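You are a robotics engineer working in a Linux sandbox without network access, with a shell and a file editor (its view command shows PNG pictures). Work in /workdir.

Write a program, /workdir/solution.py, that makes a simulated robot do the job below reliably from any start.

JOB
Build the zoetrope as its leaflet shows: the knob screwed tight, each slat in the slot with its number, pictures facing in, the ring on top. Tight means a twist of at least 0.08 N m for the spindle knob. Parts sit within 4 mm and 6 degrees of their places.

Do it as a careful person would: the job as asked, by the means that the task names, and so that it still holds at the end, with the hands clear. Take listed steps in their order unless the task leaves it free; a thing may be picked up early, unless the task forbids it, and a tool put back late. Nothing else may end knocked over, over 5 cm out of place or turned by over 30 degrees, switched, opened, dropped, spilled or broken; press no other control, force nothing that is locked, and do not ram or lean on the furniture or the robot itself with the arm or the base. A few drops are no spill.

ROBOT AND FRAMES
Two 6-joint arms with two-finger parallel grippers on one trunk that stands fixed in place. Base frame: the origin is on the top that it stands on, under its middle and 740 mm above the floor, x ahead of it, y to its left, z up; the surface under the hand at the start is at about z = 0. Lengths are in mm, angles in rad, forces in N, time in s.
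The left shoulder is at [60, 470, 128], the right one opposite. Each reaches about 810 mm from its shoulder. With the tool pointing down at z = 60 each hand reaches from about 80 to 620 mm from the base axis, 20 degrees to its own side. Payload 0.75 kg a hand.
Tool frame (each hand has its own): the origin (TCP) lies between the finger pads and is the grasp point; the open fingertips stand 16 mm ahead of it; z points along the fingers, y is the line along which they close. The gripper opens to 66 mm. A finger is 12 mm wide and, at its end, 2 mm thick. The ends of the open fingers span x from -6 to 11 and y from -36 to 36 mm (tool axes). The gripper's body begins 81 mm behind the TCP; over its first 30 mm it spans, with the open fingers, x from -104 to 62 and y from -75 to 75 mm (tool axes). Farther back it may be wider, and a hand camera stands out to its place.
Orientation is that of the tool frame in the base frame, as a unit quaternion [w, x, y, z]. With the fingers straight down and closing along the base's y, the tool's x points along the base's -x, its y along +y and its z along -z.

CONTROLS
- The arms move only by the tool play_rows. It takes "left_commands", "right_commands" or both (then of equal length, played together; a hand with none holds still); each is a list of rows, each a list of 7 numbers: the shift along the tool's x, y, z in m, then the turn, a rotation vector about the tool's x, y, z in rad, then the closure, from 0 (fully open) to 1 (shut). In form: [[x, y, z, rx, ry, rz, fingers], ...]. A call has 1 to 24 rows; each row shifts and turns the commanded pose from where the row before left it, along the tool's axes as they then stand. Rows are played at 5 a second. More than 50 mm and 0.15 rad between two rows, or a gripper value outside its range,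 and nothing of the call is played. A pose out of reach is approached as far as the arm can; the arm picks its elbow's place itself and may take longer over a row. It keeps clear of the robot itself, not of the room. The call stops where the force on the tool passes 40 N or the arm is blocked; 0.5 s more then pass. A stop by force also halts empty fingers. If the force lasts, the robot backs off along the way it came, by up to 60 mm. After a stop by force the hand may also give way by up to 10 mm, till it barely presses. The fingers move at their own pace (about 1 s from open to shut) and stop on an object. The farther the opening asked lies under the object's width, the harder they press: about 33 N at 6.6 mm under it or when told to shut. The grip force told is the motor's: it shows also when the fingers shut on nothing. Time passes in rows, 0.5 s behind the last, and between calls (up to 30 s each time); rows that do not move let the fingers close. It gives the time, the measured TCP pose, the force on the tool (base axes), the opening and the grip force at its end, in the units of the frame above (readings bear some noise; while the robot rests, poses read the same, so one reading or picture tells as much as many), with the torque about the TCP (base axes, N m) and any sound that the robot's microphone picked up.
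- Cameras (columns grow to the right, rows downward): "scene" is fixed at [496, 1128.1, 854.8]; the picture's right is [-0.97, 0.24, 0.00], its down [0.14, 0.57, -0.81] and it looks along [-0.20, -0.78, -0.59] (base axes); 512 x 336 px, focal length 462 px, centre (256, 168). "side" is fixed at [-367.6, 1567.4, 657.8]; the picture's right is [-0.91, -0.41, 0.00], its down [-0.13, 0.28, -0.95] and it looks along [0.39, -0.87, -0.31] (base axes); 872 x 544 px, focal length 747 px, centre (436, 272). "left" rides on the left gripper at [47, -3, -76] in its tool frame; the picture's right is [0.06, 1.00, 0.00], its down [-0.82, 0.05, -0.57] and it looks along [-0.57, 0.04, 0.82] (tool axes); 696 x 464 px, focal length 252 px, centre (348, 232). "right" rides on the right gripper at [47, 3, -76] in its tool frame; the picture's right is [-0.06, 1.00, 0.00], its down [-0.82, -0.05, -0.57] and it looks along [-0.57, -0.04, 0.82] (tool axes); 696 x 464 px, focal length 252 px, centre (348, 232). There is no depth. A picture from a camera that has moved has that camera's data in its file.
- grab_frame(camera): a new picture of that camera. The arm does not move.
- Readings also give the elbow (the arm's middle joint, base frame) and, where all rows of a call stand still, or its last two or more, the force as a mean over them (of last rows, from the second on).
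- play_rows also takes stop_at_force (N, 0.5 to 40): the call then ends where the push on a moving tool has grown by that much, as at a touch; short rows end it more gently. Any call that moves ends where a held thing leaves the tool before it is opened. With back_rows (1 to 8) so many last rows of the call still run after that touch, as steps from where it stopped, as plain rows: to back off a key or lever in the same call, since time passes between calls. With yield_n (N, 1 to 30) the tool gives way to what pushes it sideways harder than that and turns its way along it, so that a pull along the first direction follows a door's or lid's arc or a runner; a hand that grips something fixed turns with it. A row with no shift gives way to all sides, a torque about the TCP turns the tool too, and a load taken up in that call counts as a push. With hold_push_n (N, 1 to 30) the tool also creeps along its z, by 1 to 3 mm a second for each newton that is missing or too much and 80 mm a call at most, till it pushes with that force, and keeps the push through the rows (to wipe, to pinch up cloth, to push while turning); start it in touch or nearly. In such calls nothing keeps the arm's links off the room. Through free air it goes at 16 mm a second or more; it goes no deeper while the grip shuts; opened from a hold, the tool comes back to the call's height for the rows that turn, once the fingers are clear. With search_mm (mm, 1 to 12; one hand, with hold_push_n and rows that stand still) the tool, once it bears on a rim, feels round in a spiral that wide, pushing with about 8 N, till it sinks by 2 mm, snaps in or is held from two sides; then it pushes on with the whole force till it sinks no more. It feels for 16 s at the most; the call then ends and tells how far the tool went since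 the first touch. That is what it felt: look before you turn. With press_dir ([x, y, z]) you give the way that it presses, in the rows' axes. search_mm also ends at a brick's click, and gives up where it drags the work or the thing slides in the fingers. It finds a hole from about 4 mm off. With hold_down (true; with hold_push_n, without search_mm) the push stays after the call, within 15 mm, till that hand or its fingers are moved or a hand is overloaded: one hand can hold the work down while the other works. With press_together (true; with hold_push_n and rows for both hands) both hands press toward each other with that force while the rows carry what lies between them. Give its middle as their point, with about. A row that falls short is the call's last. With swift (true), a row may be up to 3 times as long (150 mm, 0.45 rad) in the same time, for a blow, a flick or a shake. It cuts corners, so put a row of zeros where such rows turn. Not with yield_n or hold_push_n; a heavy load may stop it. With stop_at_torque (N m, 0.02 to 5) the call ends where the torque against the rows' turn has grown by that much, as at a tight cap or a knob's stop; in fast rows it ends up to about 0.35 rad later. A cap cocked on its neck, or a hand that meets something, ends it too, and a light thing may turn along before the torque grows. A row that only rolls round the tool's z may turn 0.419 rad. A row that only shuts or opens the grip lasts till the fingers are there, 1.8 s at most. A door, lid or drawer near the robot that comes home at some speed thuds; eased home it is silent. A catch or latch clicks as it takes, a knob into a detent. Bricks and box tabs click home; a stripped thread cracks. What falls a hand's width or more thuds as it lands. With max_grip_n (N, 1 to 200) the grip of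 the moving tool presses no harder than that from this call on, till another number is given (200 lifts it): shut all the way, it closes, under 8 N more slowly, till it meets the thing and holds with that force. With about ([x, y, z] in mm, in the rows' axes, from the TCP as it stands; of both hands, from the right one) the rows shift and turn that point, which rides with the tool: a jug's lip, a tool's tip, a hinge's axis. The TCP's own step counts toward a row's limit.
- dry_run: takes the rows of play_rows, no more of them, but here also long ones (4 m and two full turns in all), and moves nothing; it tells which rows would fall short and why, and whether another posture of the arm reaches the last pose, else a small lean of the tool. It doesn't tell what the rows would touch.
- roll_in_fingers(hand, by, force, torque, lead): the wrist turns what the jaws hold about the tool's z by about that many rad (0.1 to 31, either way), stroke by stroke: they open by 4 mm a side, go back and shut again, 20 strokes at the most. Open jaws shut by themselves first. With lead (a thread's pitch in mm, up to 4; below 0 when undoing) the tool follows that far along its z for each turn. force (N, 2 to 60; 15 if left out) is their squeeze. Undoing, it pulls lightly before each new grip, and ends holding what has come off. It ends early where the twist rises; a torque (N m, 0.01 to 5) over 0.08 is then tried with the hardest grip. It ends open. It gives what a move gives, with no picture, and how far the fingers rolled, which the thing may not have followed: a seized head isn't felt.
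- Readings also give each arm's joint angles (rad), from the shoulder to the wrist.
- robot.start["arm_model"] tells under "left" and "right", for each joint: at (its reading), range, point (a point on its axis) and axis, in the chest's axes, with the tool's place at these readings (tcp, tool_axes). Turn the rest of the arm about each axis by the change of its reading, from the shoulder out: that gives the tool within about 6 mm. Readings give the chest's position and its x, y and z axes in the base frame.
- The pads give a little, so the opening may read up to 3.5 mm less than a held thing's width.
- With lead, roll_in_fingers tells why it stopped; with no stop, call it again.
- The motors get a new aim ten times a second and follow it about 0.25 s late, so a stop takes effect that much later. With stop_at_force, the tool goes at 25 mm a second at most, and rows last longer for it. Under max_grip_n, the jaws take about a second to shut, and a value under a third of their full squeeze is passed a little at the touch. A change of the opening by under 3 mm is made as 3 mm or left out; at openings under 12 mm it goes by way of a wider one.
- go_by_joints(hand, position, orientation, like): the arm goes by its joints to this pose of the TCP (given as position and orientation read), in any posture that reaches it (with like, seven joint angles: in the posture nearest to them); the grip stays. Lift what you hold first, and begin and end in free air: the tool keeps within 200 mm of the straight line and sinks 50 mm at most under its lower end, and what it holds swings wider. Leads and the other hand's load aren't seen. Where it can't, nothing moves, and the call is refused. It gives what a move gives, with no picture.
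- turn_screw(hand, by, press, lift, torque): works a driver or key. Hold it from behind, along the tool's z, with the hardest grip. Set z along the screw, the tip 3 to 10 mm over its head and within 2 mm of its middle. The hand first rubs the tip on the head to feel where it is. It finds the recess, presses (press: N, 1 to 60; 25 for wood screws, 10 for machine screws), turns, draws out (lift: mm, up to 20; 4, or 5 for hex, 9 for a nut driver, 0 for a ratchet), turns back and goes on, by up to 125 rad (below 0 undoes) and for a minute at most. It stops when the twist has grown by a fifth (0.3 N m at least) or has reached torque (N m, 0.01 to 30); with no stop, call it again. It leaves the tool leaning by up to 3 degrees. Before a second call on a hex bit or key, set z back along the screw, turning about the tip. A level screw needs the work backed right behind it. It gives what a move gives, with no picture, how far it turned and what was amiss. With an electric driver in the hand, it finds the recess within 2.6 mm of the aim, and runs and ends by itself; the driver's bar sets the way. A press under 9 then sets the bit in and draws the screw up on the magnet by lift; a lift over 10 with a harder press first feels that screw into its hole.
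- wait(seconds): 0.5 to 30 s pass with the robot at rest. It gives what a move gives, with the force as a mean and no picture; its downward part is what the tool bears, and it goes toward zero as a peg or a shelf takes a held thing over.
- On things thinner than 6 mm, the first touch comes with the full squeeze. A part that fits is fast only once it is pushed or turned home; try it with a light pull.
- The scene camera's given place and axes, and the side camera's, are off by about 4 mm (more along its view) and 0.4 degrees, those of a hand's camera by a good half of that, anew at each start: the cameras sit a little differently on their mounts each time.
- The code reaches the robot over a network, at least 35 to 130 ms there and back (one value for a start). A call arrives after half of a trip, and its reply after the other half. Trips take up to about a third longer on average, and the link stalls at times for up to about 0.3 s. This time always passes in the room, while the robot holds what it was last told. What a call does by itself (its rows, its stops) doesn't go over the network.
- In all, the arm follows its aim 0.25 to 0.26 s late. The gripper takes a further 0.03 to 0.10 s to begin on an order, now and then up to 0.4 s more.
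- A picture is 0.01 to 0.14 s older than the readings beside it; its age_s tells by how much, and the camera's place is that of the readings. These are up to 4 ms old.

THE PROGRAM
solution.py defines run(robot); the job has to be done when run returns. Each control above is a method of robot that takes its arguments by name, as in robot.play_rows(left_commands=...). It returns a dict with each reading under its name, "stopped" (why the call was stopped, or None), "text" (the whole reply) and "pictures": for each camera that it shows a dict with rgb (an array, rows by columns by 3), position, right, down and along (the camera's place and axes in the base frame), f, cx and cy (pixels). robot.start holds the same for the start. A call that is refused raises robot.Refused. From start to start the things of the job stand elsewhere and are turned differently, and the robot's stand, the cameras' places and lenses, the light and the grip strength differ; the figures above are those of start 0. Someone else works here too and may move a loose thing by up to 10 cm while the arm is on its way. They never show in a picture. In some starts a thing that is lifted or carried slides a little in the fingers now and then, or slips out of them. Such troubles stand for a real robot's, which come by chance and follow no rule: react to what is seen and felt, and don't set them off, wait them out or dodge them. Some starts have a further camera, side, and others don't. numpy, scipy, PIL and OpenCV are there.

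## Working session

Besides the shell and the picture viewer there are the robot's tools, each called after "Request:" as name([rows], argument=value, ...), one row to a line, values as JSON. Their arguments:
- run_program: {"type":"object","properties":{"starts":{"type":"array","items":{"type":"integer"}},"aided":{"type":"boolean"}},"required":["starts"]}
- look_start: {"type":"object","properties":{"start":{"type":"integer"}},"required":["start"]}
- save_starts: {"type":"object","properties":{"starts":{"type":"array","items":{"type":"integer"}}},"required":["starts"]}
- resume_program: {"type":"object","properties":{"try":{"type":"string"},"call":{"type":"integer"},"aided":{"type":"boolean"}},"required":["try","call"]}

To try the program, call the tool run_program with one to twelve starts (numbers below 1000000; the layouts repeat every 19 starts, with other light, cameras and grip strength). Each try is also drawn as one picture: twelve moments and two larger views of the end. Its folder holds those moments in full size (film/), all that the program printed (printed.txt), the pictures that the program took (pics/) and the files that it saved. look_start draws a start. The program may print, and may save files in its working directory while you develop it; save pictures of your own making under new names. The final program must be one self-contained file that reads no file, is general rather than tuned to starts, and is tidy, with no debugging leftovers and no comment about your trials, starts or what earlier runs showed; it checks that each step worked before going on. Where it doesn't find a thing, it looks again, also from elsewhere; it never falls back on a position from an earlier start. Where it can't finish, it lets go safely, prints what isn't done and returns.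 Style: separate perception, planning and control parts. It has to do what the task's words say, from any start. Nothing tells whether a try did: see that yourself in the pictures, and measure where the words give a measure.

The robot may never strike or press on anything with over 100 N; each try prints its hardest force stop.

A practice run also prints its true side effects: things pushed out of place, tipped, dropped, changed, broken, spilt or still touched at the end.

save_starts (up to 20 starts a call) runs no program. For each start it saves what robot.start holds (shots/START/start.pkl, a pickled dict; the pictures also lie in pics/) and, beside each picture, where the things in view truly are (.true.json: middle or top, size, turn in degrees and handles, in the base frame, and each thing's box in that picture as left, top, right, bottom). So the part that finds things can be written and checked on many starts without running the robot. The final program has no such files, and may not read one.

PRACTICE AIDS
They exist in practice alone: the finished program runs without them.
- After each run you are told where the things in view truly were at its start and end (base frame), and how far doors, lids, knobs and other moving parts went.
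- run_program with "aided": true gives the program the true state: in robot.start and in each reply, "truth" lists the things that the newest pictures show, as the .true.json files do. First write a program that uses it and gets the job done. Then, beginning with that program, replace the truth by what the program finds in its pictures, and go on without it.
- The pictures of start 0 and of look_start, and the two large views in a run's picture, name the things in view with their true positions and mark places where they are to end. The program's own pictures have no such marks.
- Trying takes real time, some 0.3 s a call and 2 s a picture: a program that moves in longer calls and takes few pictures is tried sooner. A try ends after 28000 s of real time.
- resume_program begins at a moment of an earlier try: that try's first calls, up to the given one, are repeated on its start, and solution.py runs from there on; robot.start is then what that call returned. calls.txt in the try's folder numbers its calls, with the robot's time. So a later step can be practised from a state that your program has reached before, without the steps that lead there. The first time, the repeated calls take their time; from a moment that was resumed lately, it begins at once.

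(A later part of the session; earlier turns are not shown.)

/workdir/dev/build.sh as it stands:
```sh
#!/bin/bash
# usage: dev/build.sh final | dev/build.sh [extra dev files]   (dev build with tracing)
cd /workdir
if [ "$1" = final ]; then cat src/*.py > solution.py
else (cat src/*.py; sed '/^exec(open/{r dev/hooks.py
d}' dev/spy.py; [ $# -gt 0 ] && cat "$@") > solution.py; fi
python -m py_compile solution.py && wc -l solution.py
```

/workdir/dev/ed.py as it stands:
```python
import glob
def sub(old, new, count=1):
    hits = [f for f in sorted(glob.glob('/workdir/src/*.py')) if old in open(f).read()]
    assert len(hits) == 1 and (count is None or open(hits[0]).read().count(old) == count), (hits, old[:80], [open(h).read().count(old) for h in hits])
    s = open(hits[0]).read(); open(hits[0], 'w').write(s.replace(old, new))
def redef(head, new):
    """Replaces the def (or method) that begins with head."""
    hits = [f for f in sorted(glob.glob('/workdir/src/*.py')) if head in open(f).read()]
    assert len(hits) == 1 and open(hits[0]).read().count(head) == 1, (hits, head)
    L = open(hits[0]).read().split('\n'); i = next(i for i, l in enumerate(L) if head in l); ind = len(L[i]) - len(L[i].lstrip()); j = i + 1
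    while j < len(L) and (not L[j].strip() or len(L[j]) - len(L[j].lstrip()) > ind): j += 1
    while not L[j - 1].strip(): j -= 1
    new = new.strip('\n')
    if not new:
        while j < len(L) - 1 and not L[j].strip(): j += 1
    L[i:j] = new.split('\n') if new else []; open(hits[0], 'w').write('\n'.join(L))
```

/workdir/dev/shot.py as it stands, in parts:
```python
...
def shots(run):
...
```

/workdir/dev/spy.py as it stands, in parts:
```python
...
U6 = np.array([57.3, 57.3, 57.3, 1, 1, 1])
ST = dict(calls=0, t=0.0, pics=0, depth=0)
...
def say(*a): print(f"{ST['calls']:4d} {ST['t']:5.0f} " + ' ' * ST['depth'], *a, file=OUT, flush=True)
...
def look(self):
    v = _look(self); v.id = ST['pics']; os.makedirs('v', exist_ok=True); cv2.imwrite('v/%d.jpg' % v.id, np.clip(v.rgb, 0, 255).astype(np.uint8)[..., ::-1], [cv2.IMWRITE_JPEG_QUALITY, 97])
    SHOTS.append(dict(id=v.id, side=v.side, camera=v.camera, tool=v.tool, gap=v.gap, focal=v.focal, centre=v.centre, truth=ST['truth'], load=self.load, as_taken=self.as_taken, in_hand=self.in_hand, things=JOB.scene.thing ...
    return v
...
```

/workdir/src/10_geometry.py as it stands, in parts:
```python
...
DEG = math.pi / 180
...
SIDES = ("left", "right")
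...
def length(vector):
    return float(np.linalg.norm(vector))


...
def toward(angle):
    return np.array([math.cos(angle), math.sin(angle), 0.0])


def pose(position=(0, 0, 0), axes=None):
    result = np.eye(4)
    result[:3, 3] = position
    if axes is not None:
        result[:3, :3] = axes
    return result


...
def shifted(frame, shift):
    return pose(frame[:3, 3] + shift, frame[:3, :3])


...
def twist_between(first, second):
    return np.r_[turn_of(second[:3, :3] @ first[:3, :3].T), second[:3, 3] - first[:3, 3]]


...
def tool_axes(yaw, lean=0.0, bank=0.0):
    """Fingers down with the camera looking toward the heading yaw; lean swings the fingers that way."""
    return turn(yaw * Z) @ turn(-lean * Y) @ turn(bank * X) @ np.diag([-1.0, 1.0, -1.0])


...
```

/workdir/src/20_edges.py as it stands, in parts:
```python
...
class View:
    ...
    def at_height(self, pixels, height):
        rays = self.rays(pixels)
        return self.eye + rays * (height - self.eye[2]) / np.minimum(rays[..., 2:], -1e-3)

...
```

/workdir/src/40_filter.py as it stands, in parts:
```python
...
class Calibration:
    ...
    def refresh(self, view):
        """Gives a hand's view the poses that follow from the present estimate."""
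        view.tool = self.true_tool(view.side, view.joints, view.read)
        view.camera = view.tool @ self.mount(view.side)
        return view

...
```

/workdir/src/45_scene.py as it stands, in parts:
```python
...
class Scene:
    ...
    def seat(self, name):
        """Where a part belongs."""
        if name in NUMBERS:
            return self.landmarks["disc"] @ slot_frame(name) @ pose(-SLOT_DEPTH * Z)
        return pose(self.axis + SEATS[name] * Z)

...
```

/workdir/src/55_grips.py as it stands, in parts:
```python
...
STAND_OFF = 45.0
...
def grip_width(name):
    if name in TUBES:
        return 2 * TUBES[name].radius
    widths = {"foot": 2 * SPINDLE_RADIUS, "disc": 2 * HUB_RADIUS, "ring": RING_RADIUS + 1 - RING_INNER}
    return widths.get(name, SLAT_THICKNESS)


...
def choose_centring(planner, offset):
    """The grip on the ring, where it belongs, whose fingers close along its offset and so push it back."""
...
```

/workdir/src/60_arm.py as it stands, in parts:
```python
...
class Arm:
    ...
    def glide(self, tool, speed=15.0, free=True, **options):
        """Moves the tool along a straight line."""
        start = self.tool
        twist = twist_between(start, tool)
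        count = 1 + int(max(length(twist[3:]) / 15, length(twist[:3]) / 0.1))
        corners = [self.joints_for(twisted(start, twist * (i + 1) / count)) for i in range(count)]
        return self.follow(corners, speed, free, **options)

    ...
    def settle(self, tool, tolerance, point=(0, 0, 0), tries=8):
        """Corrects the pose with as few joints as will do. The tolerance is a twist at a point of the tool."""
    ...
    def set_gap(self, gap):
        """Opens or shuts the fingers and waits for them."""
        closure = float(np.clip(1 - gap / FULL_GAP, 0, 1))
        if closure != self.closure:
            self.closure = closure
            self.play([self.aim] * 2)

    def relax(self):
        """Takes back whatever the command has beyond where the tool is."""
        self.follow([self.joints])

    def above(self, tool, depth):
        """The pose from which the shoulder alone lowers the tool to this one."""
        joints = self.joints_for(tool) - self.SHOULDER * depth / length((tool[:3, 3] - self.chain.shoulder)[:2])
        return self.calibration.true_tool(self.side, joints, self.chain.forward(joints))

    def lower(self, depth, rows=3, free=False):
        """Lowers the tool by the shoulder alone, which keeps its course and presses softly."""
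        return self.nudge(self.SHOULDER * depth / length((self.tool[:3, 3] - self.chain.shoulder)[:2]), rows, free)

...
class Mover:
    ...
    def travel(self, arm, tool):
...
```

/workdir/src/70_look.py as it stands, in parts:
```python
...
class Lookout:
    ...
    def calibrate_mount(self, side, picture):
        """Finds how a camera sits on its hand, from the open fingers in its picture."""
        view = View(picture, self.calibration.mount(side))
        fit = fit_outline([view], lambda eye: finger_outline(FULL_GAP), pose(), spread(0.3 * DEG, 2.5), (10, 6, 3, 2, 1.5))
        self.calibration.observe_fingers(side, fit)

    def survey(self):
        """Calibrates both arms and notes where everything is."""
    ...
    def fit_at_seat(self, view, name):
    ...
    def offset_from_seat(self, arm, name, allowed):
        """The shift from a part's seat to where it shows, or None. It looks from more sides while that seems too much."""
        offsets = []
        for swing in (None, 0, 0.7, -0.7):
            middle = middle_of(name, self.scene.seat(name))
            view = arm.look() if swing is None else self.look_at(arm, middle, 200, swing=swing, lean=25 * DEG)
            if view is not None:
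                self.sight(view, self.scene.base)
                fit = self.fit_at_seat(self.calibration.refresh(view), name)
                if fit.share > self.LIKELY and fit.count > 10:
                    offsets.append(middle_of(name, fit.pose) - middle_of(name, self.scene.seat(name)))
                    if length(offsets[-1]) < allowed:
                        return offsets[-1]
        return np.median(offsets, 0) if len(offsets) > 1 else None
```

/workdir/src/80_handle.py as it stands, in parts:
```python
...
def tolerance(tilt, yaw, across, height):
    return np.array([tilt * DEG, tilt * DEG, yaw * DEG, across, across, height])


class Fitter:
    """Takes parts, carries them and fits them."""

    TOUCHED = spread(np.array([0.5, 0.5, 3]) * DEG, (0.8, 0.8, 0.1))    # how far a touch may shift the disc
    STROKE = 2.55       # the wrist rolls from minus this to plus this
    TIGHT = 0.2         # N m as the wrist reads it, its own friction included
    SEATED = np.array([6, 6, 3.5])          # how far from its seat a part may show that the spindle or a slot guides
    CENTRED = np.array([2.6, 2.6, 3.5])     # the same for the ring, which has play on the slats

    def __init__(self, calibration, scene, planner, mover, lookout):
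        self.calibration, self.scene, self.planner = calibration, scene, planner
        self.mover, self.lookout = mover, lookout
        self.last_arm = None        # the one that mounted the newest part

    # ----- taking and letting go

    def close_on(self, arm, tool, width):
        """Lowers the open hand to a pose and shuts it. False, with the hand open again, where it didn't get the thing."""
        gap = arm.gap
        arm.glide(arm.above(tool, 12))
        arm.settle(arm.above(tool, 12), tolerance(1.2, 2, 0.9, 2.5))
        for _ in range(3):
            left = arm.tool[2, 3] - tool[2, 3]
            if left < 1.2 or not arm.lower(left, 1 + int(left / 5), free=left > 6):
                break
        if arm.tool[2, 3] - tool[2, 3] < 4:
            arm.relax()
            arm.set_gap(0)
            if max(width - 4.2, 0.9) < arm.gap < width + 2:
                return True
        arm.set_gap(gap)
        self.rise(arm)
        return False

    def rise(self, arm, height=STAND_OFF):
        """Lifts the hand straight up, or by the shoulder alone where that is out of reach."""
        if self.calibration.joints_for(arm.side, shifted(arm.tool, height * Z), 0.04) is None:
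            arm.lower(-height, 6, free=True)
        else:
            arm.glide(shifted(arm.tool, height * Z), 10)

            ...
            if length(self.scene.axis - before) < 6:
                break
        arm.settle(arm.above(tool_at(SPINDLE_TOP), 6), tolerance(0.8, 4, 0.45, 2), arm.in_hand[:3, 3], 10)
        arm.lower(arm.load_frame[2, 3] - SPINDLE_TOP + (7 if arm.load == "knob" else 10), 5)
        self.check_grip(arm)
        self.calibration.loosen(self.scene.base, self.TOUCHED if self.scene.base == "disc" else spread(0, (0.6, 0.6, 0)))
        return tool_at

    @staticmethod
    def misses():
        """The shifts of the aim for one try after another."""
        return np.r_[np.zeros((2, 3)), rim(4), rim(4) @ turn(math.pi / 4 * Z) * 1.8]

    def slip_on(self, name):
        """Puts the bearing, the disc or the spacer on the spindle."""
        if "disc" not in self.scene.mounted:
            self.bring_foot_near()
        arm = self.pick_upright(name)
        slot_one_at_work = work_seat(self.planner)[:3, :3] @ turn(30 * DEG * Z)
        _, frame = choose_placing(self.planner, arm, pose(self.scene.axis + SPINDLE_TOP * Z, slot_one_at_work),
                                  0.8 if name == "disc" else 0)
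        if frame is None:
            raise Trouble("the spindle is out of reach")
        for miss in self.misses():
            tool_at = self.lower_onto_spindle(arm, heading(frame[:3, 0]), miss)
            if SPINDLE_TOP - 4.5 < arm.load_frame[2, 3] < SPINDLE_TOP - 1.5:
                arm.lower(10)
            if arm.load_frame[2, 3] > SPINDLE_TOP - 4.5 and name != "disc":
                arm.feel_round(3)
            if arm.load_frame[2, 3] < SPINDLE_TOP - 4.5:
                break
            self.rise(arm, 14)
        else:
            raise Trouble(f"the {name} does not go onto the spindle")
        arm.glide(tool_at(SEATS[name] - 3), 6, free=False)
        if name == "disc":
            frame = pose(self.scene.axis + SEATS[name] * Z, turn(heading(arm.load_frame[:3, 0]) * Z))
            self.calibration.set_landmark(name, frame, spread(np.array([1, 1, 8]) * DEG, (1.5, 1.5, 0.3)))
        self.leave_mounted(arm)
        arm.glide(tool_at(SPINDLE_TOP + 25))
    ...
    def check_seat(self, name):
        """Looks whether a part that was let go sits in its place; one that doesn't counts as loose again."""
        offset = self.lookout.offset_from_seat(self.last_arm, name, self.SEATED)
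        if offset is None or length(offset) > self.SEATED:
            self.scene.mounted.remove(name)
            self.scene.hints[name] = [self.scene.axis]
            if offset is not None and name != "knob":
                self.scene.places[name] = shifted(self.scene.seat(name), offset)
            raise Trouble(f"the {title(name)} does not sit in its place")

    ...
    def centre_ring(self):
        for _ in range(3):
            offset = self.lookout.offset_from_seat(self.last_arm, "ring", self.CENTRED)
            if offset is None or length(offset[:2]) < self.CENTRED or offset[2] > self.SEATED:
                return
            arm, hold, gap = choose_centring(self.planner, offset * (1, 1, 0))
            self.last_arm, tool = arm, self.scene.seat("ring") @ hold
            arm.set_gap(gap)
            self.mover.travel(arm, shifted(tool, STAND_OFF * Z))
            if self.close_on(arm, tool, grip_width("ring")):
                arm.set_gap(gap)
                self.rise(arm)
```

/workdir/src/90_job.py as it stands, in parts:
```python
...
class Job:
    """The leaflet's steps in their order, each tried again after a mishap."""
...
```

```bash
cd /workdir && cat > tmp/p2.py <<'E'
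import sys; sys.path.insert(0,'dev')
from ed import *
sub("                    if length(offsets[-1]) < allowed:","                    if length(offsets[-1] / allowed) < 1:")
sub("        if offset is None or length(offset) > self.SEATED:","        if offset is None or length(offset / self.SEATED) > 1:")
sub("length(offset[:2]) < self.CENTRED or offset[2] > self.SEATED:","length(offset / self.CENTRED) < 1 or offset[2] > self.SEATED[2]:")
E
python tmp/p2.py; grep -n "KEPT ring" runs/025_start81/out.txt; sed -n 86,110p dev/spy.py; cat > dev/e15.py <<'E'
RESUME = '025_start81/k_ring'
def centre_ring(self):
    rng = np.random.default_rng(1)
    def measure(arm):
        v = self.calibration.refresh(arm.look()); fit = self.lookout.fit_at_seat(v, 'ring')
        return (fit.pose - self.scene.seat('ring'))[:3, 3]
    def cage(direction, target, width):
        arm, hold, gap = choose_centring(self.planner, direction)
        gap = 42
        tool = shifted(self.scene.seat('ring') @ hold, target)
        arm.set_gap(gap); self.mover.travel(arm, shifted(tool, STAND_OFF * Z))
        arm.glide(arm.above(tool, 12)); arm.settle(arm.above(tool, 12), tolerance(1.2, 2, 0.6, 2.5))
        for _ in range(3):
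            left = arm.tool[2, 3] - tool[2, 3]
            if left < 1.2 or not arm.lower(left, 1 + int(left / 5), free=left > 6): break
        arm.relax(); arm.set_gap(width); g = arm.gap; err = twist_between(tool, arm.tool) * U6
        held = measure(arm)
        arm.set_gap(gap); opened = measure(arm); self.rise(arm); self.last_arm = arm
        after = measure(arm); y = tool[:3, 1] * np.sign(tool[:3, 1] @ hold[:3, 3]); x = np.cross(Z, y); L = lambda v: np.array([v @ y, v @ x, v[2]])
        say('CAGE', arm.side, width, 'gap', g, 'before', L(direction), 'target', L(target), 'toolerr', L(err[3:]), 'yaw %.1f' % err[2], 'held', L(held), 'opened', L(opened), 'after', L(after))
        return after
    off = measure(self.last_arm); say('LAID', off)
    for i in range(9):
        d = 4.5 * toward(rng.uniform(0, 6.28)); off = cage(d, d, 18.5)
        off = cage(off * (1, 1, 0), 0 * Z, (18.5, 0, 17)[i % 3])
Fitter.centre_ring = centre_ring
E
dev/build.sh dev/e15.py
```

```text
382: 614  1001  KEPT ring
RESUME = None
_run, _Job = run, Job
def run(robot):
    global JOB, ROBOT, START, Job
    ROBOT = Spy(robot); START = {k: v for k, v in robot.start.items() if k != 'pictures'}
    JOB = restore(RESUME) if RESUME else Job(ROBOT)
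    Job = lambda robot: JOB
    try: _run(ROBOT)
    except Exception as e:
        say('CRASH', repr(e), [(f.name, f.lineno) for f in traceback.extract_tb(e.__traceback__) if f.name not in ('w', 'run')])
    finally:
        Job = _Job; keep('end'); say('END', JOB.scene.mounted, 'cpu', round(time.process_time())); pickle.dump(SHOTS, open('shots.pkl', 'wb'))
2674 solution.py
```

Request:
resume_program(try="025_start81", call=614, aided=true)

```text
start 81: the program crashed; ended at 1001 s after 0 calls; force stops 0; side effects: none; picture: runs/026_start81/film.png
truly, at the start (base frame, mm): zoetrope foot middle [266.0, 95.0, 47.0], turned -95.0 degrees; brass bearing middle [254.0, 453.0, 15.0], turned -164.0 degrees; slotted disc middle [311.0, 319.0, 22.0], turned -90.0 degrees; white spacer middle [113.0, 248.0, 6.0], turned -133.0 degrees; picture slat middle [431.0, -199.0, 52.0], turned -90.0 degrees; picture slat middle [461.0, 416.0, 52.0], turned -90.0 degrees; picture slat middle [430.0, -361.0, 52.0], turned -90.0 degrees; picture slat middle [461.0, 254.0, 52.0], turned -90.0 degrees; picture slat middle [461.0, 524.0, 52.0], turned -90.0 degrees; picture slat middle [431.0, -145.0, 52.0], turned -90.0 degrees; picture slat middle [461.0, 362.0, 52.0], turned -90.0 degrees; picture slat middle [430.0, -307.0, 52.0], turned -90.0 degrees; picture slat middle [461.0, 470.0, 52.0], turned -90.0 degrees; picture slat middle [431.0, -91.0, 52.0], turned -90.0 degrees; picture slat middle [430.0, -253.0, 52.0], turned -90.0 degrees; picture slat middle [461.0, 308.0, 52.0], turned -90.0 degrees
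truly, at the end (base frame, mm): zoetrope foot middle [231.0, 19.0, 47.0], turned -97.0 degrees; brass bearing middle [231.0, 19.0, 42.0], turned 140.0 degrees; slotted disc middle [232.0, 19.0, 61.0], turned 103.0 degrees; white spacer middle [231.0, 19.0, 80.0], turned 111.0 degrees; picture slat middle [168.0, 39.0, 95.0], turned 73.0 degrees; picture slat middle [186.0, 69.0, 95.0], turned 43.0 degrees; picture slat middle [217.0, 86.0, 95.0], turned 13.0 degrees; picture slat middle [253.0, 86.0, 95.0], turned -17.0 degrees; picture slat middle [282.0, 65.0, 95.0], turned -47.0 degrees; picture slat middle [298.0, 34.0, 95.0], turned -77.0 degrees; picture slat middle [298.0, -1.0, 95.0], turned -107.0 degrees; picture slat middle [278.0, -31.0, 95.0], turned -137.0 degrees; picture slat middle [246.0, -48.0, 95.0], turned -167.0 degrees; picture slat middle [212.0, -44.0, 95.0], turned 163.0 degrees; picture slat middle [183.0, -26.0, 95.0], turned 133.0 degrees; picture slat middle [165.0, 4.0, 95.0], turned 103.0 degrees
Traceback (most recent call last):
  File "solution.py", line 2648, in run
    Job = _Job; keep('end'); say('END', JOB.scene.mounted, 'cpu', round(time.process_time())); pickle.dump(SHOTS, open('shots.pkl', 'wb'))
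                ~~~~^^^^^^^
  File "solution.py", line 2618, in keep
    pickle.dump((dict(cal=JOB.calibration.__dict__, scene={k: v for k, v in JOB.scene.__dict__.items() if k != 'landmarks'}, look={k: v for k, v in JOB.lookout.__dict__.items() if k not in ('calibration', 'scene', 'planner', 'mover')},
    ~~~~~~~~~~~^^^^^^^^^^^^^^^^^^^^^^^^^^^^^^^^^^^^^^^^^^^^^^^^^^^^^^^^^^^^^^^^^^^^^^^^^^^^^^^^^^^^^^^^^^^^^^^^^^^^^^^^^^^^^^^^^^^^^^^^^^^^^^^^^^^^^^^^^^^^^^^^^^^^^^^^^^^^^^^^^^^^^^^^^^^^^^^^^^^^^^^^^^^^^^^^^^^^^^^^^^^^^^^^^^^^^^^^^^^^
AttributeError: Can't get local object 'restore.<locals>.<lambda>'
```

```bash
cd /workdir && sed -i "s/if k not in ('calibration', 'scene', 'planner', 'mover')}/if k not in ('calibration', 'scene', 'planner', 'mover', 'calibrate_mount')}/" dev/spy.py && dev/build.sh dev/e15.py
```

```text
2674 solution.py
```

Request:
resume_program(try="025_start81", call=614, aided=true)

```text
start 81: the program ran to its end; ended at 1308 s after 262 calls; force stops 0; side effects: none; picture: runs/027_start81/film.png
truly, at the start (base frame, mm): zoetrope foot middle [266.0, 95.0, 47.0], turned -95.0 degrees; brass bearing middle [254.0, 453.0, 15.0], turned -164.0 degrees; slotted disc middle [311.0, 319.0, 22.0], turned -90.0 degrees; white spacer middle [113.0, 248.0, 6.0], turned -133.0 degrees; picture slat middle [431.0, -199.0, 52.0], turned -90.0 degrees; picture slat middle [461.0, 416.0, 52.0], turned -90.0 degrees; picture slat middle [430.0, -361.0, 52.0], turned -90.0 degrees; picture slat middle [461.0, 254.0, 52.0], turned -90.0 degrees; picture slat middle [461.0, 524.0, 52.0], turned -90.0 degrees; picture slat middle [431.0, -145.0, 52.0], turned -90.0 degrees; picture slat middle [461.0, 362.0, 52.0], turned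 -90.0 degrees; picture slat middle [430.0, -307.0, 52.0], turned -90.0 degrees; picture slat middle [461.0, 470.0, 52.0], turned -90.0 degrees; picture slat middle [431.0, -91.0, 52.0], turned -90.0 degrees; picture slat middle [430.0, -253.0, 52.0], turned -90.0 degrees; picture slat middle [461.0, 308.0, 52.0], turned -90.0 degrees
truly, at the end (base frame, mm): zoetrope foot middle [231.0, 19.0, 47.0], turned -97.0 degrees; slotted disc middle [232.0, 19.0, 61.0], turned 103.0 degrees; picture slat middle [166.0, 39.0, 95.0], turned 73.0 degrees; picture slat middle [217.0, 85.0, 95.0], turned 13.0 degrees; picture slat middle [252.0, 84.0, 95.0], turned -17.0 degrees; picture slat middle [281.0, 65.0, 95.0], turned -47.0 degrees; picture slat middle [298.0, 34.0, 95.0], turned -77.0 degrees; picture slat middle [296.0, -1.0, 95.0], turned -107.0 degrees; picture slat middle [278.0, -31.0, 95.0], turned -137.0 degrees; picture slat middle [247.0, -47.0, 95.0], turned -167.0 degrees; picture slat middle [211.0, -46.0, 95.0], turned 163.0 degrees; picture slat middle [182.0, -27.0, 95.0], turned 133.0 degrees; picture slat middle [166.0, 4.0, 95.0], turned 103.0 degrees; top ring middle [232.0, 18.0, 132.0], turned -89.0 degrees; spindle knob middle [231.0, 19.0, 95.0], turned 56.0 degrees; disc board middle [346.0, 389.0, 11.0], turned -90.0 degrees
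The zoetrope is built.
```

```bash
cd /workdir; grep -E "CAGE|LAID" runs/027_start81/out.txt | sed 's/  */ /g' | cut -c1-220
```

```text
 638 1036 LAID [-0.7 0.7 0.1]
 653 1054 CAGE left 18.5 gap 18.3 before [4.5 0.3 0. ] target [4.5 0.3 0. ] toolerr [ 0.5 -0.6 2. ] yaw -0.1 held [ 4. -0.8 4.6] opened [ 1.6 -0.2 2.1] after [ 3.1 0.4 -0.2]
 667 1067 CAGE left 18.5 gap 18.3 before [ 3.1 0.4 -0. ] target [0. 0. 0.] toolerr [ 0.1 1.9 -0.1] yaw 0.1 held [ 0.3 -0.6 -0.1] opened [ 0.3 -0.8 -0.3] after [ 0.1 -1.1 0. ]
 680 1079 CAGE left 18.5 gap 18.3 before [-4.5 0.2 0. ] target [-4.5 0.2 0. ] toolerr [ 0.3 1.5 -2. ] yaw 0.1 held [-3.6 -0.3 -0. ] opened [-3.3 -0.4 -0.2] after [-3.4 -0.4 0. ]
 691 1090 CAGE left 0 gap 15.1 before [-3.4 -0.4 0. ] target [0. 0. 0.] toolerr [1. 0.2 0.1] yaw 0.0 held [0.5 4. 0.5] opened [-0. 4.6 -0.2] after [0.1 4. 0.1]
 704 1104 CAGE left 18.5 gap 18.3 before [4.5 0.5 0. ] target [4.5 0.5 0. ] toolerr [-1.1 -1.1 1.1] yaw 0.1 held [ 3.4 -2.3 -0.2] opened [2.4 1.3 1.5] after [ 3.6 -1.8 -0.1]
 720 1124 CAGE right 17 gap 16.5 before [-4. -0.3 -0. ] target [0. 0. 0.] toolerr [0.3 0.7 2.7] yaw -0.0 held [ 0.6 -2.4 0.2] opened [ 0.4 -2.1 0. ] after [ 0.3 -2.1 0.1]
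 735 1143 CAGE left 18.5 gap 18.3 before [-4.5 0.3 0. ] target [-4.5 0.3 0. ] toolerr [-0.1 0.5 1.6] yaw 0.1 held [-4.1 -0.5 -0.1] opened [-4.1 -0.5 -0.7] after [-4.2 -0.9 0.2]
 749 1156 CAGE left 18.5 gap 18.3 before [-4.3 0.2 0. ] target [0. 0. 0.] toolerr [-0.3 0.9 -0.7] yaw -0.1 held [-0.2 0.2 -0.2] opened [-0.1 0.1 -0.2] after [-0.2 -0. 0.1]
 762 1173 CAGE right 18.5 gap 18.6 before [-4.5 -0.6 0. ] target [-4.5 -0.6 0. ] toolerr [-1.5 -0. 1.4] yaw -0.0 held [-1.3 -0.7 2.5] opened [-1.4 -3.5 -2.3] after [-4.8 -0.2 0.1]
 773 1184 CAGE right 0 gap 15.4 before [-4.8 -0.2 0. ] target [0. 0. 0.] toolerr [-1.2 -1. -0.1] yaw 0.2 held [-1.1 -2.8 0.3] opened [-1.1 -3. 0.1] after [-1.1 -2.9 0. ]
 787 1202 CAGE left 18.5 gap 18.3 before [4.5 0.2 0. ] target [4.5 0.2 0. ] toolerr [-0.1 -0.7 1.1] yaw 0.0 held [3.5 2.2 5.4] opened [ 2.7 -0.6 2.8] after [3.5 1.1 1. ]
 799 1218 CAGE left 17 gap 17.4 before [3.7 0.1 0. ] target [0. 0. 0.] toolerr [-0.7 0. 1.4] yaw 0.1 held [-0.5 0.2 -0.1] opened [-0.7 0. -0.1] after [-0.5 -0.3 0.1]
 809 1228 CAGE left 18.5 gap 18.3 before [-4.5 0.2 0. ] target [-4.5 0.2 0. ] toolerr [-0.2 -0.3 -0.3] yaw -0.2 held [-3.9 0.6 -1.8] opened [-3.6 -2. -0.6] after [-4.2 0.1 0.3]
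 825 1243 CAGE left 18.5 gap 18.3 before [-4.2 0.1 0. ] target [0. 0. 0.] toolerr [-1.3 0.7 -0.3] yaw -0.0 held [-2. 0.3 0. ] opened [-2. 0.4 -0. ] after [-2. 0.1 0.3]
 837 1258 CAGE left 18.5 gap 18.3 before [ 4.5 -0.2 0. ] target [ 4.5 -0.2 0. ] toolerr [ 0.1 -0.8 0.2] yaw -0.0 held [2.7 0.9 6.5] opened [1.7 0.8 1.9] after [3.7 0.4 0.5]
 847 1267 CAGE left 0 gap 15.4 before [3.7 0.4 0. ] target [0. 0. 0.] toolerr [-0.3 0.1 0. ] yaw -0.2 held [-0.5 -1.3 0.7] opened [-0.6 -1.5 0. ] after [-0.8 -1.9 -0. ]
 862 1287 CAGE right 18.5 gap 18.3 before [4.5 0.2 0. ] target [4.5 0.2 0. ] toolerr [-0.4 -1.5 0.2] yaw 0.4 held [3.2 0.1 5.4] opened [2.3 2.9 6.8] after [ 2.2 -0.6 -0.2]
 874 1304 CAGE left 17 gap 17.4 before [ 2.2 -0. -0. ] target [0. 0. 0.] toolerr [-0.6 1.1 0.3] yaw 0.0 held [-0.4 0.3 -0.2] opened [-0.4 0.5 -0.3] after [-0.7 0.2 0.1]
```

```bash
cd /workdir && cat > tmp/p3.py <<'E'
import sys; sys.path.insert(0,'dev')
from ed import *
redef('def close_on(', '''
    @staticmethod
    def descend(arm, tool):
        """Lowers the open hand to a pose. False where something keeps it higher."""
        arm.glide(arm.above(tool, 12))
        arm.settle(arm.above(tool, 12), tolerance(1.2, 2, 0.9, 2.5))
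        for _ in range(3):
            left = arm.tool[2, 3] - tool[2, 3]
            if left < 1.2 or not arm.lower(left, 1 + int(left / 5), free=left > 6):
                break
        arm.relax()
        return arm.tool[2, 3] - tool[2, 3] < 4

    def close_on(self, arm, tool, width):
        """Lowers the open hand to a pose and shuts it. False, with the hand open again, where it didn't get the thing."""
        gap = arm.gap
        if self.descend(arm, tool):
            arm.set_gap(0)
            if max(width - 4.2, 0.9) < arm.gap < width + 2:
                return True
        arm.set_gap(gap)
        self.rise(arm)
        return False
''')
redef('def centre_ring(', '''
    def centre_ring(self):
        """Pushes the ring to the middle by closing the fingers loosely round its wall; a firm grip would swing it."""
        for _ in range(4):
            offset = self.lookout.offset_from_seat(self.last_arm, "ring", 0.6 * self.CENTRED)
            if offset is None or length(offset / self.CENTRED) < 0.6 or offset[2] > self.CENTRED[2]:
                return
            arm, hold, gap = choose_centring(self.planner, offset * (1, 1, 0))
            self.last_arm, tool = arm, self.scene.seat("ring") @ hold
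            arm.set_gap(gap)
            self.mover.travel(arm, shifted(tool, STAND_OFF * Z))
            if self.descend(arm, tool):
                arm.set_gap(grip_width("ring"))
                arm.set_gap(gap)
            self.rise(arm)
''')
sub("    CENTRED = np.array([2.6, 2.6, 3.5]) ","    CENTRED = np.array([3.6, 3.6, 3.0]) ")
sub('''        offset = self.lookout.offset_from_seat(self.last_arm, name, self.SEATED)
        if offset is None or length(offset / self.SEATED) > 1:''','''        allowed = self.CENTRED if name == "ring" else self.SEATED
        offset = self.lookout.offset_from_seat(self.last_arm, name, allowed)
        if offset is None or length(offset / allowed) > 1:''')
E
python tmp/p3.py
ls runs/015*/ runs/015*/pics | head -60; cat dev/mont.py
```

```text
runs/015_start9/:
calls.txt
film
film.png
log.pkl
out.txt
pics
printed.txt
solution.py

runs/015_start9/pics:
000_left.json
000_left.png
000_right.json
000_right.png
000_scene.json
000_scene.png
000_side.json
000_side.png
002_right.json
002_right.png
005_left.json
005_left.png
007_left.json
007_left.png
009_left.json
009_left.png
012_left.json
012_left.png
014_left.json
014_left.png
017_left.json
017_left.png
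019_left.json
019_left.png
021_left.json
021_left.png
024_left.json
024_left.png
027_left.json
027_left.png
029_left.json
029_left.png
032_right.json
032_right.png
034_right.json
034_right.png
036_right.json
036_right.png
039_right.json
039_right.png
041_right.json
041_right.png
044_right.json
044_right.png
import sys
from PIL import Image, ImageDraw
def mont(files, out, cols=3, scale=1.0, rot=False, crop=None):
    ims=[]
    for f in files:
        im=Image.open(f).convert('RGB') if isinstance(f,str) else Image.fromarray(f)
        if crop: im=im.crop(crop)
        if rot: im=im.rotate(180)
        if scale!=1: im=im.resize((int(im.width*scale),int(im.height*scale)),Image.LANCZOS)
        if isinstance(f,str): ImageDraw.Draw(im).text((3,3),f.split('/')[-1],fill=(0,255,255))
        ims.append(im)
    w=max(i.width for i in ims);h=max(i.height for i in ims)
    M=Image.new('RGB',(w*min(cols,len(ims)),h*((len(ims)+cols-1)//cols)))
    for j,im in enumerate(ims): M.paste(im,((j%cols)*w,(j//cols)*h))
    M.save(out)
if __name__=='__main__':
    import argparse
    a=argparse.ArgumentParser();a.add_argument('files',nargs='+');a.add_argument('-c',type=int,default=3);a.add_argument('-s',type=float,default=1);a.add_argument('-r',action='store_true');a.add_argument('-o',default='/workdir/tmp/m.png');a.add_argument('-k')
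    a=a.parse_args();mont(a.files,a.o,a.c,a.s,a.r,tuple(map(int,a.k.split(','))) if a.k else None)
```

Request:
look_start(start=9)

```text
t: 0.0
left_position: [338.6, 244.7, 245.4]
left_orientation: [-0.006, 0.002, 1.0, 0.005]
left_contact_force: [0.7, 0.2, 0.3]
left_moment: [0.0, 0.01, 0.0]
left_finger_gap: 66.0
left_finger_force: 0.0
left_joint angles: [0.681, 0.009, 0.0, 1.504, 0.0, 1.646, 0.675]
left_elbow: [107.8, 431.0, 427.9]
right_position: [340.1, -94.5, 243.4]
right_orientation: [-0.005, -0.002, 1.0, -0.007]
right_contact_force: [-0.5, -0.9, 0.8]
right_moment: [0.0, 0.02, 0.0]
right_finger_gap: 66.0
right_finger_force: 0.1
right_joint angles: [0.93, 0.431, 0.0, 0.913, 0.0, 1.815, 0.925]
right_elbow: [167.0, -326.1, 375.9]
chest position: [-0.0, 0.2, 128.2]
chest axes: [[1.0, 0.0004, 0.0], [-0.0004, 1.0, 0.0], [0.0, 0.0, 1.0]]
pictures: runs/028_start9/pics/000_scene.png, runs/028_start9/pics/000_right.png, runs/028_start9/pics/000_left.png, runs/028_start9/pics/000_side.png
```

```bash
cd /workdir && python dev/mont.py runs/015_start9/pics/0[0-2][1-9]_left.png runs/015_start9/pics/0[34]*_right.png -c 4 -s 0.6 -r
```

```text
(no output)
```

View /workdir/tmp/m.png

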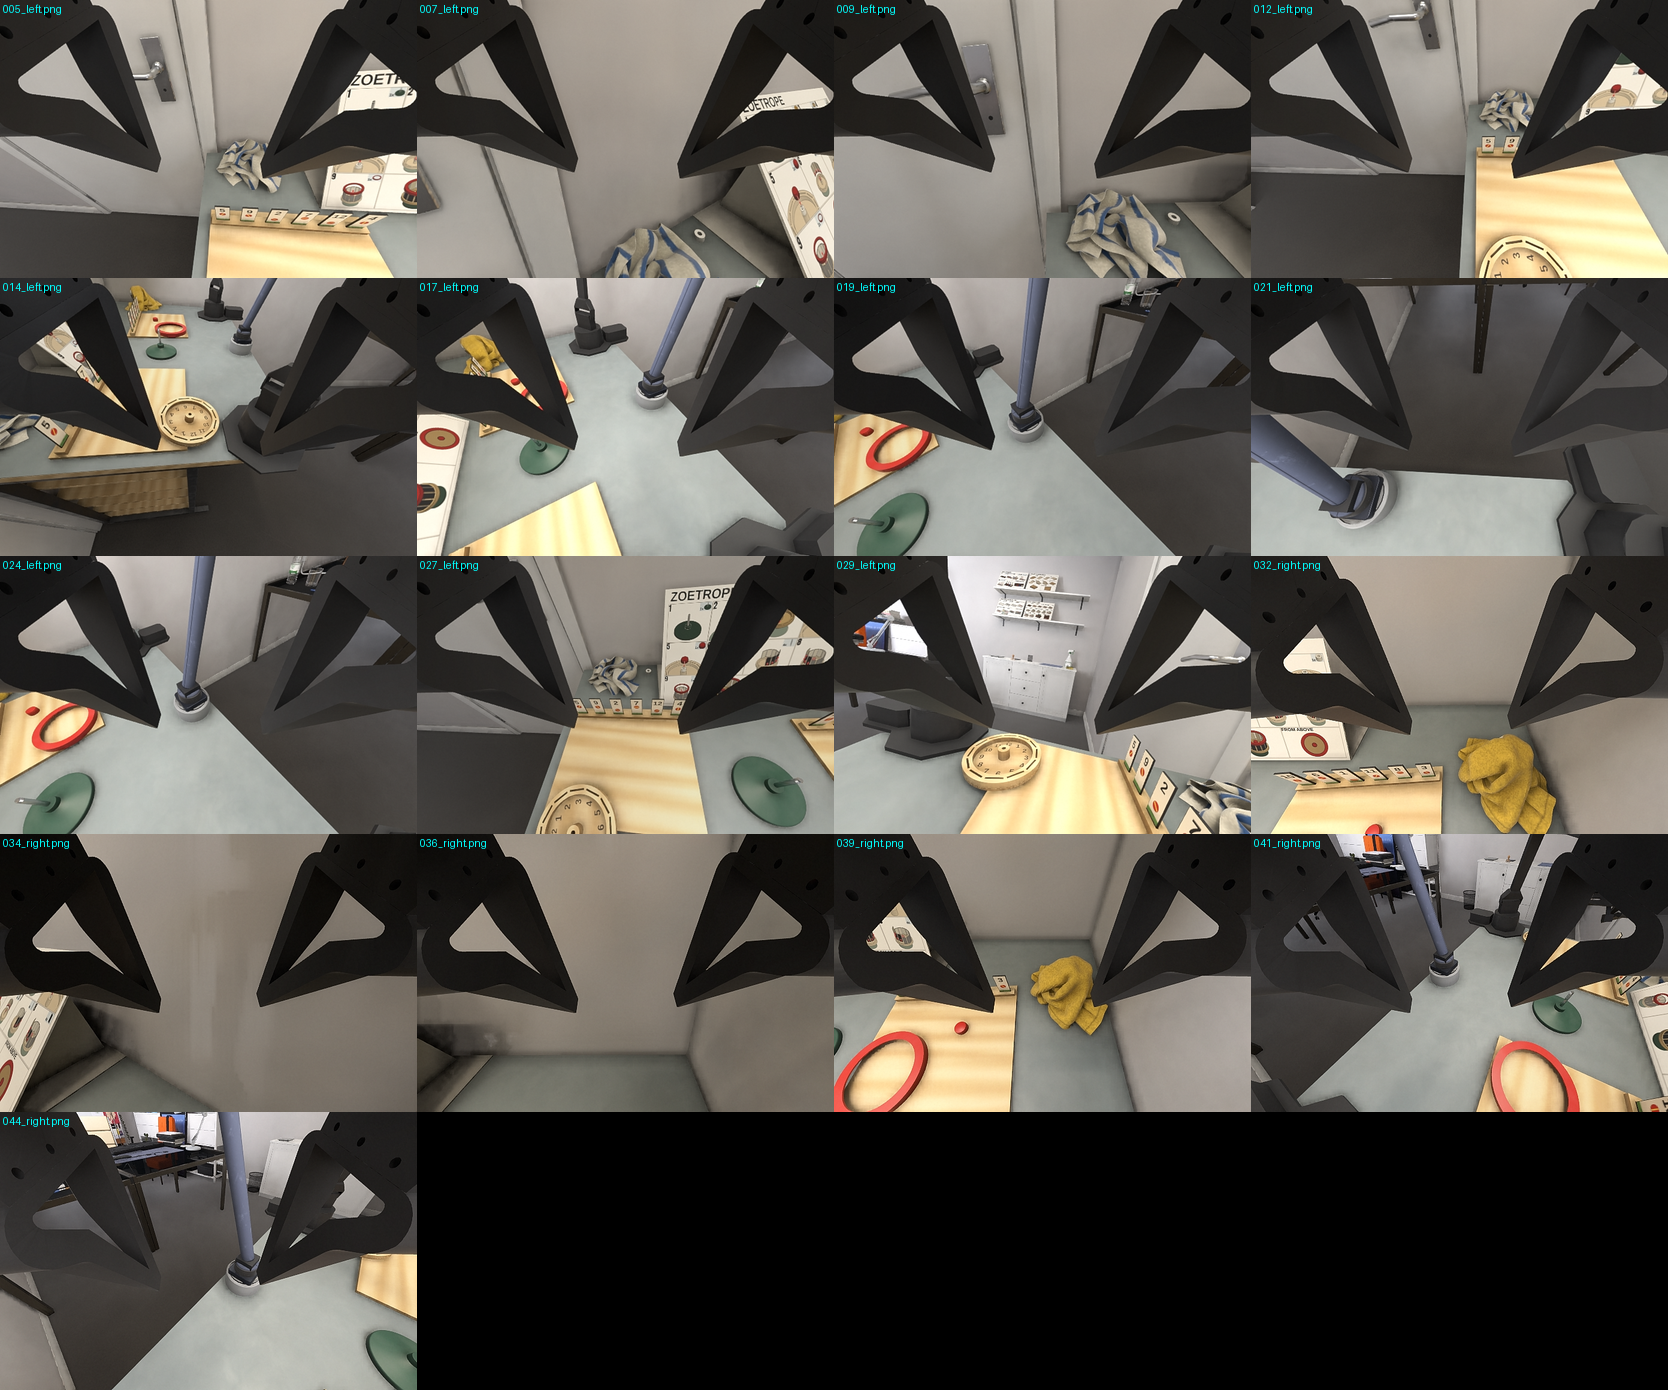

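View /workdir/runs/028_start9/pics/000_side.png

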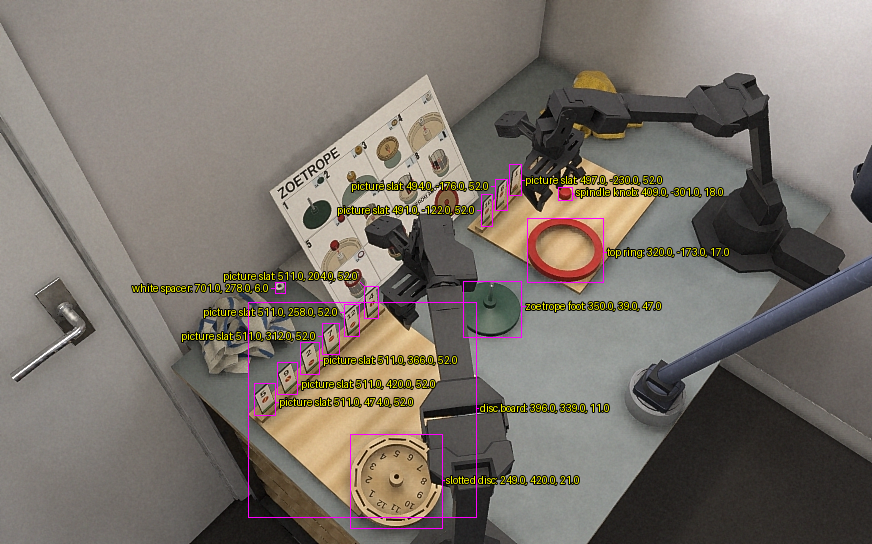

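```bash
cd /workdir && cat > dev/e16.py <<'E'
def build(self):
    for side in SIDES: self.lookout.calibrate_mount(side, self.robot.start["pictures"][side])
    self.lookout.survey()
    L, R = self.arms
    for arm, p, yaw, lean in ((L, (330, 640, 180), 90, -10), (L, (520, 640, 200), 40, 0), (L, (560, 640, 150), -50, 35), (L, (640, 590, 130), -75, 45), (L, (640, 420, 150), -75, 55),
                              (L, (610, 330, 130), -60, 50), (L, (600, 420, 170), 0, 10), (L, (420, 720, 100), -20, 40), (L, (250, 760, 200), 90, 25), (L, (60, 780, 200), 110, 10), (L, (-100, 750, 250), 150, 10), (L, (-50, 200, 250), -130, 10),
                              (L, (300, 570, 110), -80, 50), (R, (620, -350, 150), 75, 55), (R, (560, -470, 220), 0, 10), (R, (150, -260, 250), -150, 10)):
        tool = pose(p, tool_axes(yaw * DEG, lean * DEG))
        try:
            self.mover.travel(arm, tool); v = arm.look(); say('VIEW', v.id, p, [t for t in ST['truth'] if 'bearing' in t['name']])
        except Trouble as e: say('no', p, e)
Job.build = build
E
dev/build.sh dev/e16.py
```

```text
2668 solution.py
```

Request:
run_program(starts=[9], aided=true)

```text
start 9: the program ran to its end; ended at 154 s after 74 calls; force stops 0; side effects: none; picture: runs/029_start9/film.png
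truly, at the start (base frame, mm): zoetrope foot middle [350.0, 39.0, 47.0], turned -77.0 degrees; slotted disc middle [249.0, 420.0, 21.0], turned 11.0 degrees; white spacer middle [701.0, 278.0, 6.0], turned 79.0 degrees; picture slat middle [497.0, -230.0, 52.0], turned -86.0 degrees; picture slat middle [511.0, 366.0, 52.0], turned -90.0 degrees; picture slat middle [511.0, 204.0, 52.0], turned -90.0 degrees; picture slat middle [511.0, 474.0, 52.0], turned -90.0 degrees; picture slat middle [494.0, -176.0, 52.0], turned -86.0 degrees; picture slat middle [511.0, 312.0, 52.0], turned -90.0 degrees; picture slat middle [511.0, 420.0, 52.0], turned -90.0 degrees; picture slat middle [491.0, -122.0, 52.0], turned -86.0 degrees; picture slat middle [501.0, -284.0, 52.0], turned -86.0 degrees; picture slat middle [511.0, 258.0, 52.0], turned -90.0 degrees; top ring middle [320.0, -173.0, 17.0], turned -106.0 degrees; spindle knob middle [409.0, -301.0, 18.0], turned -2.0 degrees; disc board middle [396.0, 339.0, 11.0], turned -90.0 degrees
truly, at the end (base frame, mm): zoetrope foot middle [350.0, 39.0, 47.0], turned -77.0 degrees; slotted disc middle [249.0, 420.0, 21.0], turned 11.0 degrees; white spacer middle [701.0, 278.0, 6.0], turned 79.0 degrees; picture slat middle [497.0, -230.0, 52.0], turned -86.0 degrees; picture slat middle [511.0, 366.0, 52.0], turned -90.0 degrees; picture slat middle [508.0, -391.0, 52.0], turned -86.0 degrees; picture slat middle [511.0, 204.0, 52.0], turned -90.0 degrees; picture slat middle [511.0, 474.0, 52.0], turned -90.0 degrees; picture slat middle [494.0, -176.0, 52.0], turned -86.0 degrees; picture slat middle [511.0, 312.0, 52.0], turned -90.0 degrees; picture slat middle [504.0, -337.0, 52.0], turned -86.0 degrees; picture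 slat middle [511.0, 420.0, 52.0], turned -90.0 degrees; picture slat middle [491.0, -122.0, 52.0], turned -86.0 degrees; picture slat middle [501.0, -284.0, 52.0], turned -86.0 degrees; picture slat middle [511.0, 258.0, 52.0], turned -90.0 degrees; top ring middle [320.0, -173.0, 17.0], turned -106.0 degrees
truly, parts that move: room door lever turns from 0 (shut) to 40 (open) degrees: -0 at the start, -0 to -0 on the way, -0 at the end
The zoetrope is built.
```

```bash
cd /workdir && grep -E "VIEW| no " runs/029_start9/out.txt | cut -c1-200; python dev/mont.py $(grep VIEW runs/029_start9/out.txt | awk '{print "runs/029_start9/v/"$4".jpg"}') -c 4 -s 0.62 -r
```

```text
  47    78  VIEW 22 (330, 640, 180) []
  49    81  VIEW 23 (520, 640, 200) []
  51    86  VIEW 24 (560, 640, 150) []
  51    86  no (640, 590, 130) the left hand cannot reach [640. 590. 130.]
  53    88  VIEW 25 (640, 420, 150) []
  55    89  VIEW 26 (610, 330, 130) []
  57    93  VIEW 27 (600, 420, 170) []
  59    96  VIEW 28 (420, 720, 100) []
  61   101  VIEW 29 (250, 760, 200) []
  63   103  VIEW 30 (60, 780, 200) []
  65   105  VIEW 31 (-100, 750, 250) []
  65   105  no (-50, 200, 250) the left hand has no free way
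  68   130  VIEW 32 (300, 570, 110) []
  71   138  VIEW 33 (620, -350, 150) []
  73   143  VIEW 34 (560, -470, 220) []
  73   143  no (150, -260, 250) the right hand has no free way
```

View /workdir/tmp/m.png

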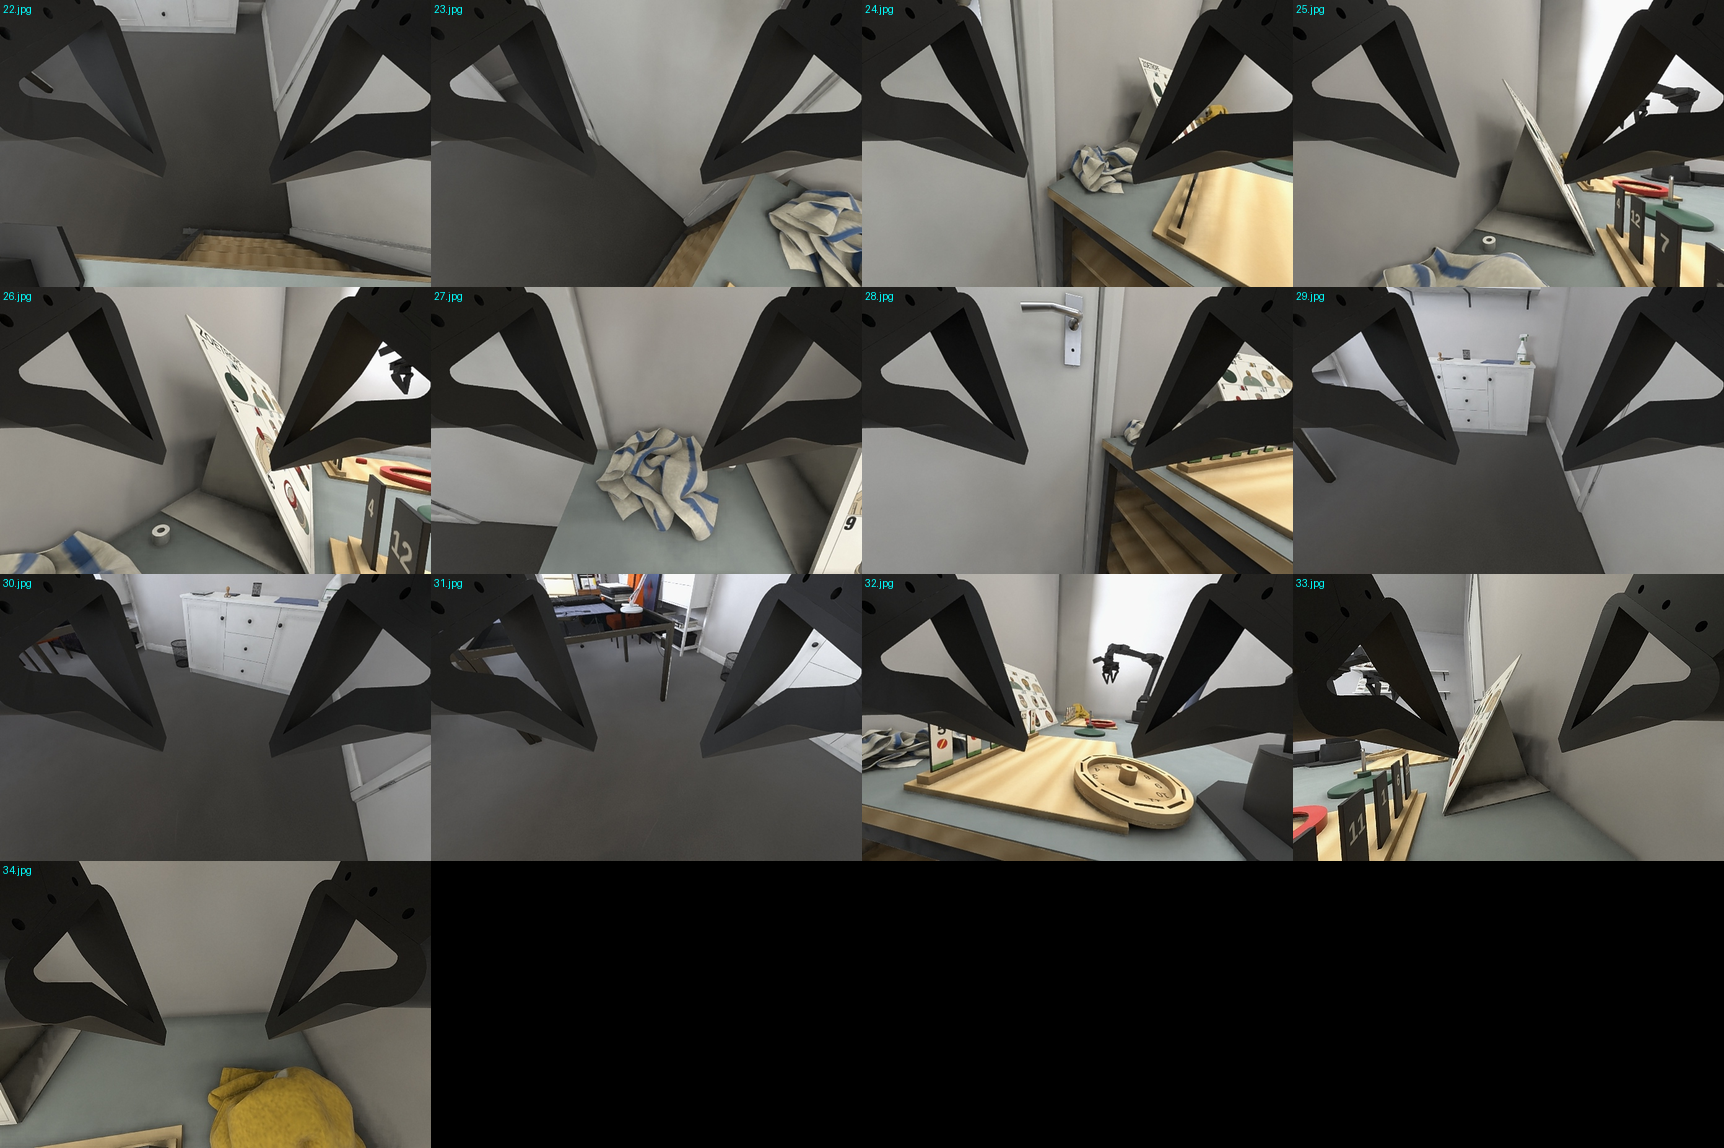

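```bash
cd /workdir && cat > tmp/c1.py <<'E'
exec(open('/workdir/dev/shot.py').read())
g=shots('029_start9'); v=g(27)
print(v.at_height(np.array([[696-(1505-1293)/.62,464-(480-287)/.62],[696-(1450-1293)/.62,464-(480-287)/.62],[696-(1570-1293)/.62,464-(480-287)/.62]]),35))
v=g(34); print(v.at_height(np.array([[696-290/.62,464-(1120-861)/.62]]),60))
E
python tmp/c1.py
```

```text
[[650.28 432.47  35.  ]
 [644.74 509.55  35.  ]
 [656.85 340.93  35.  ]]
[[ 530.64 -552.9    60.  ]]
```

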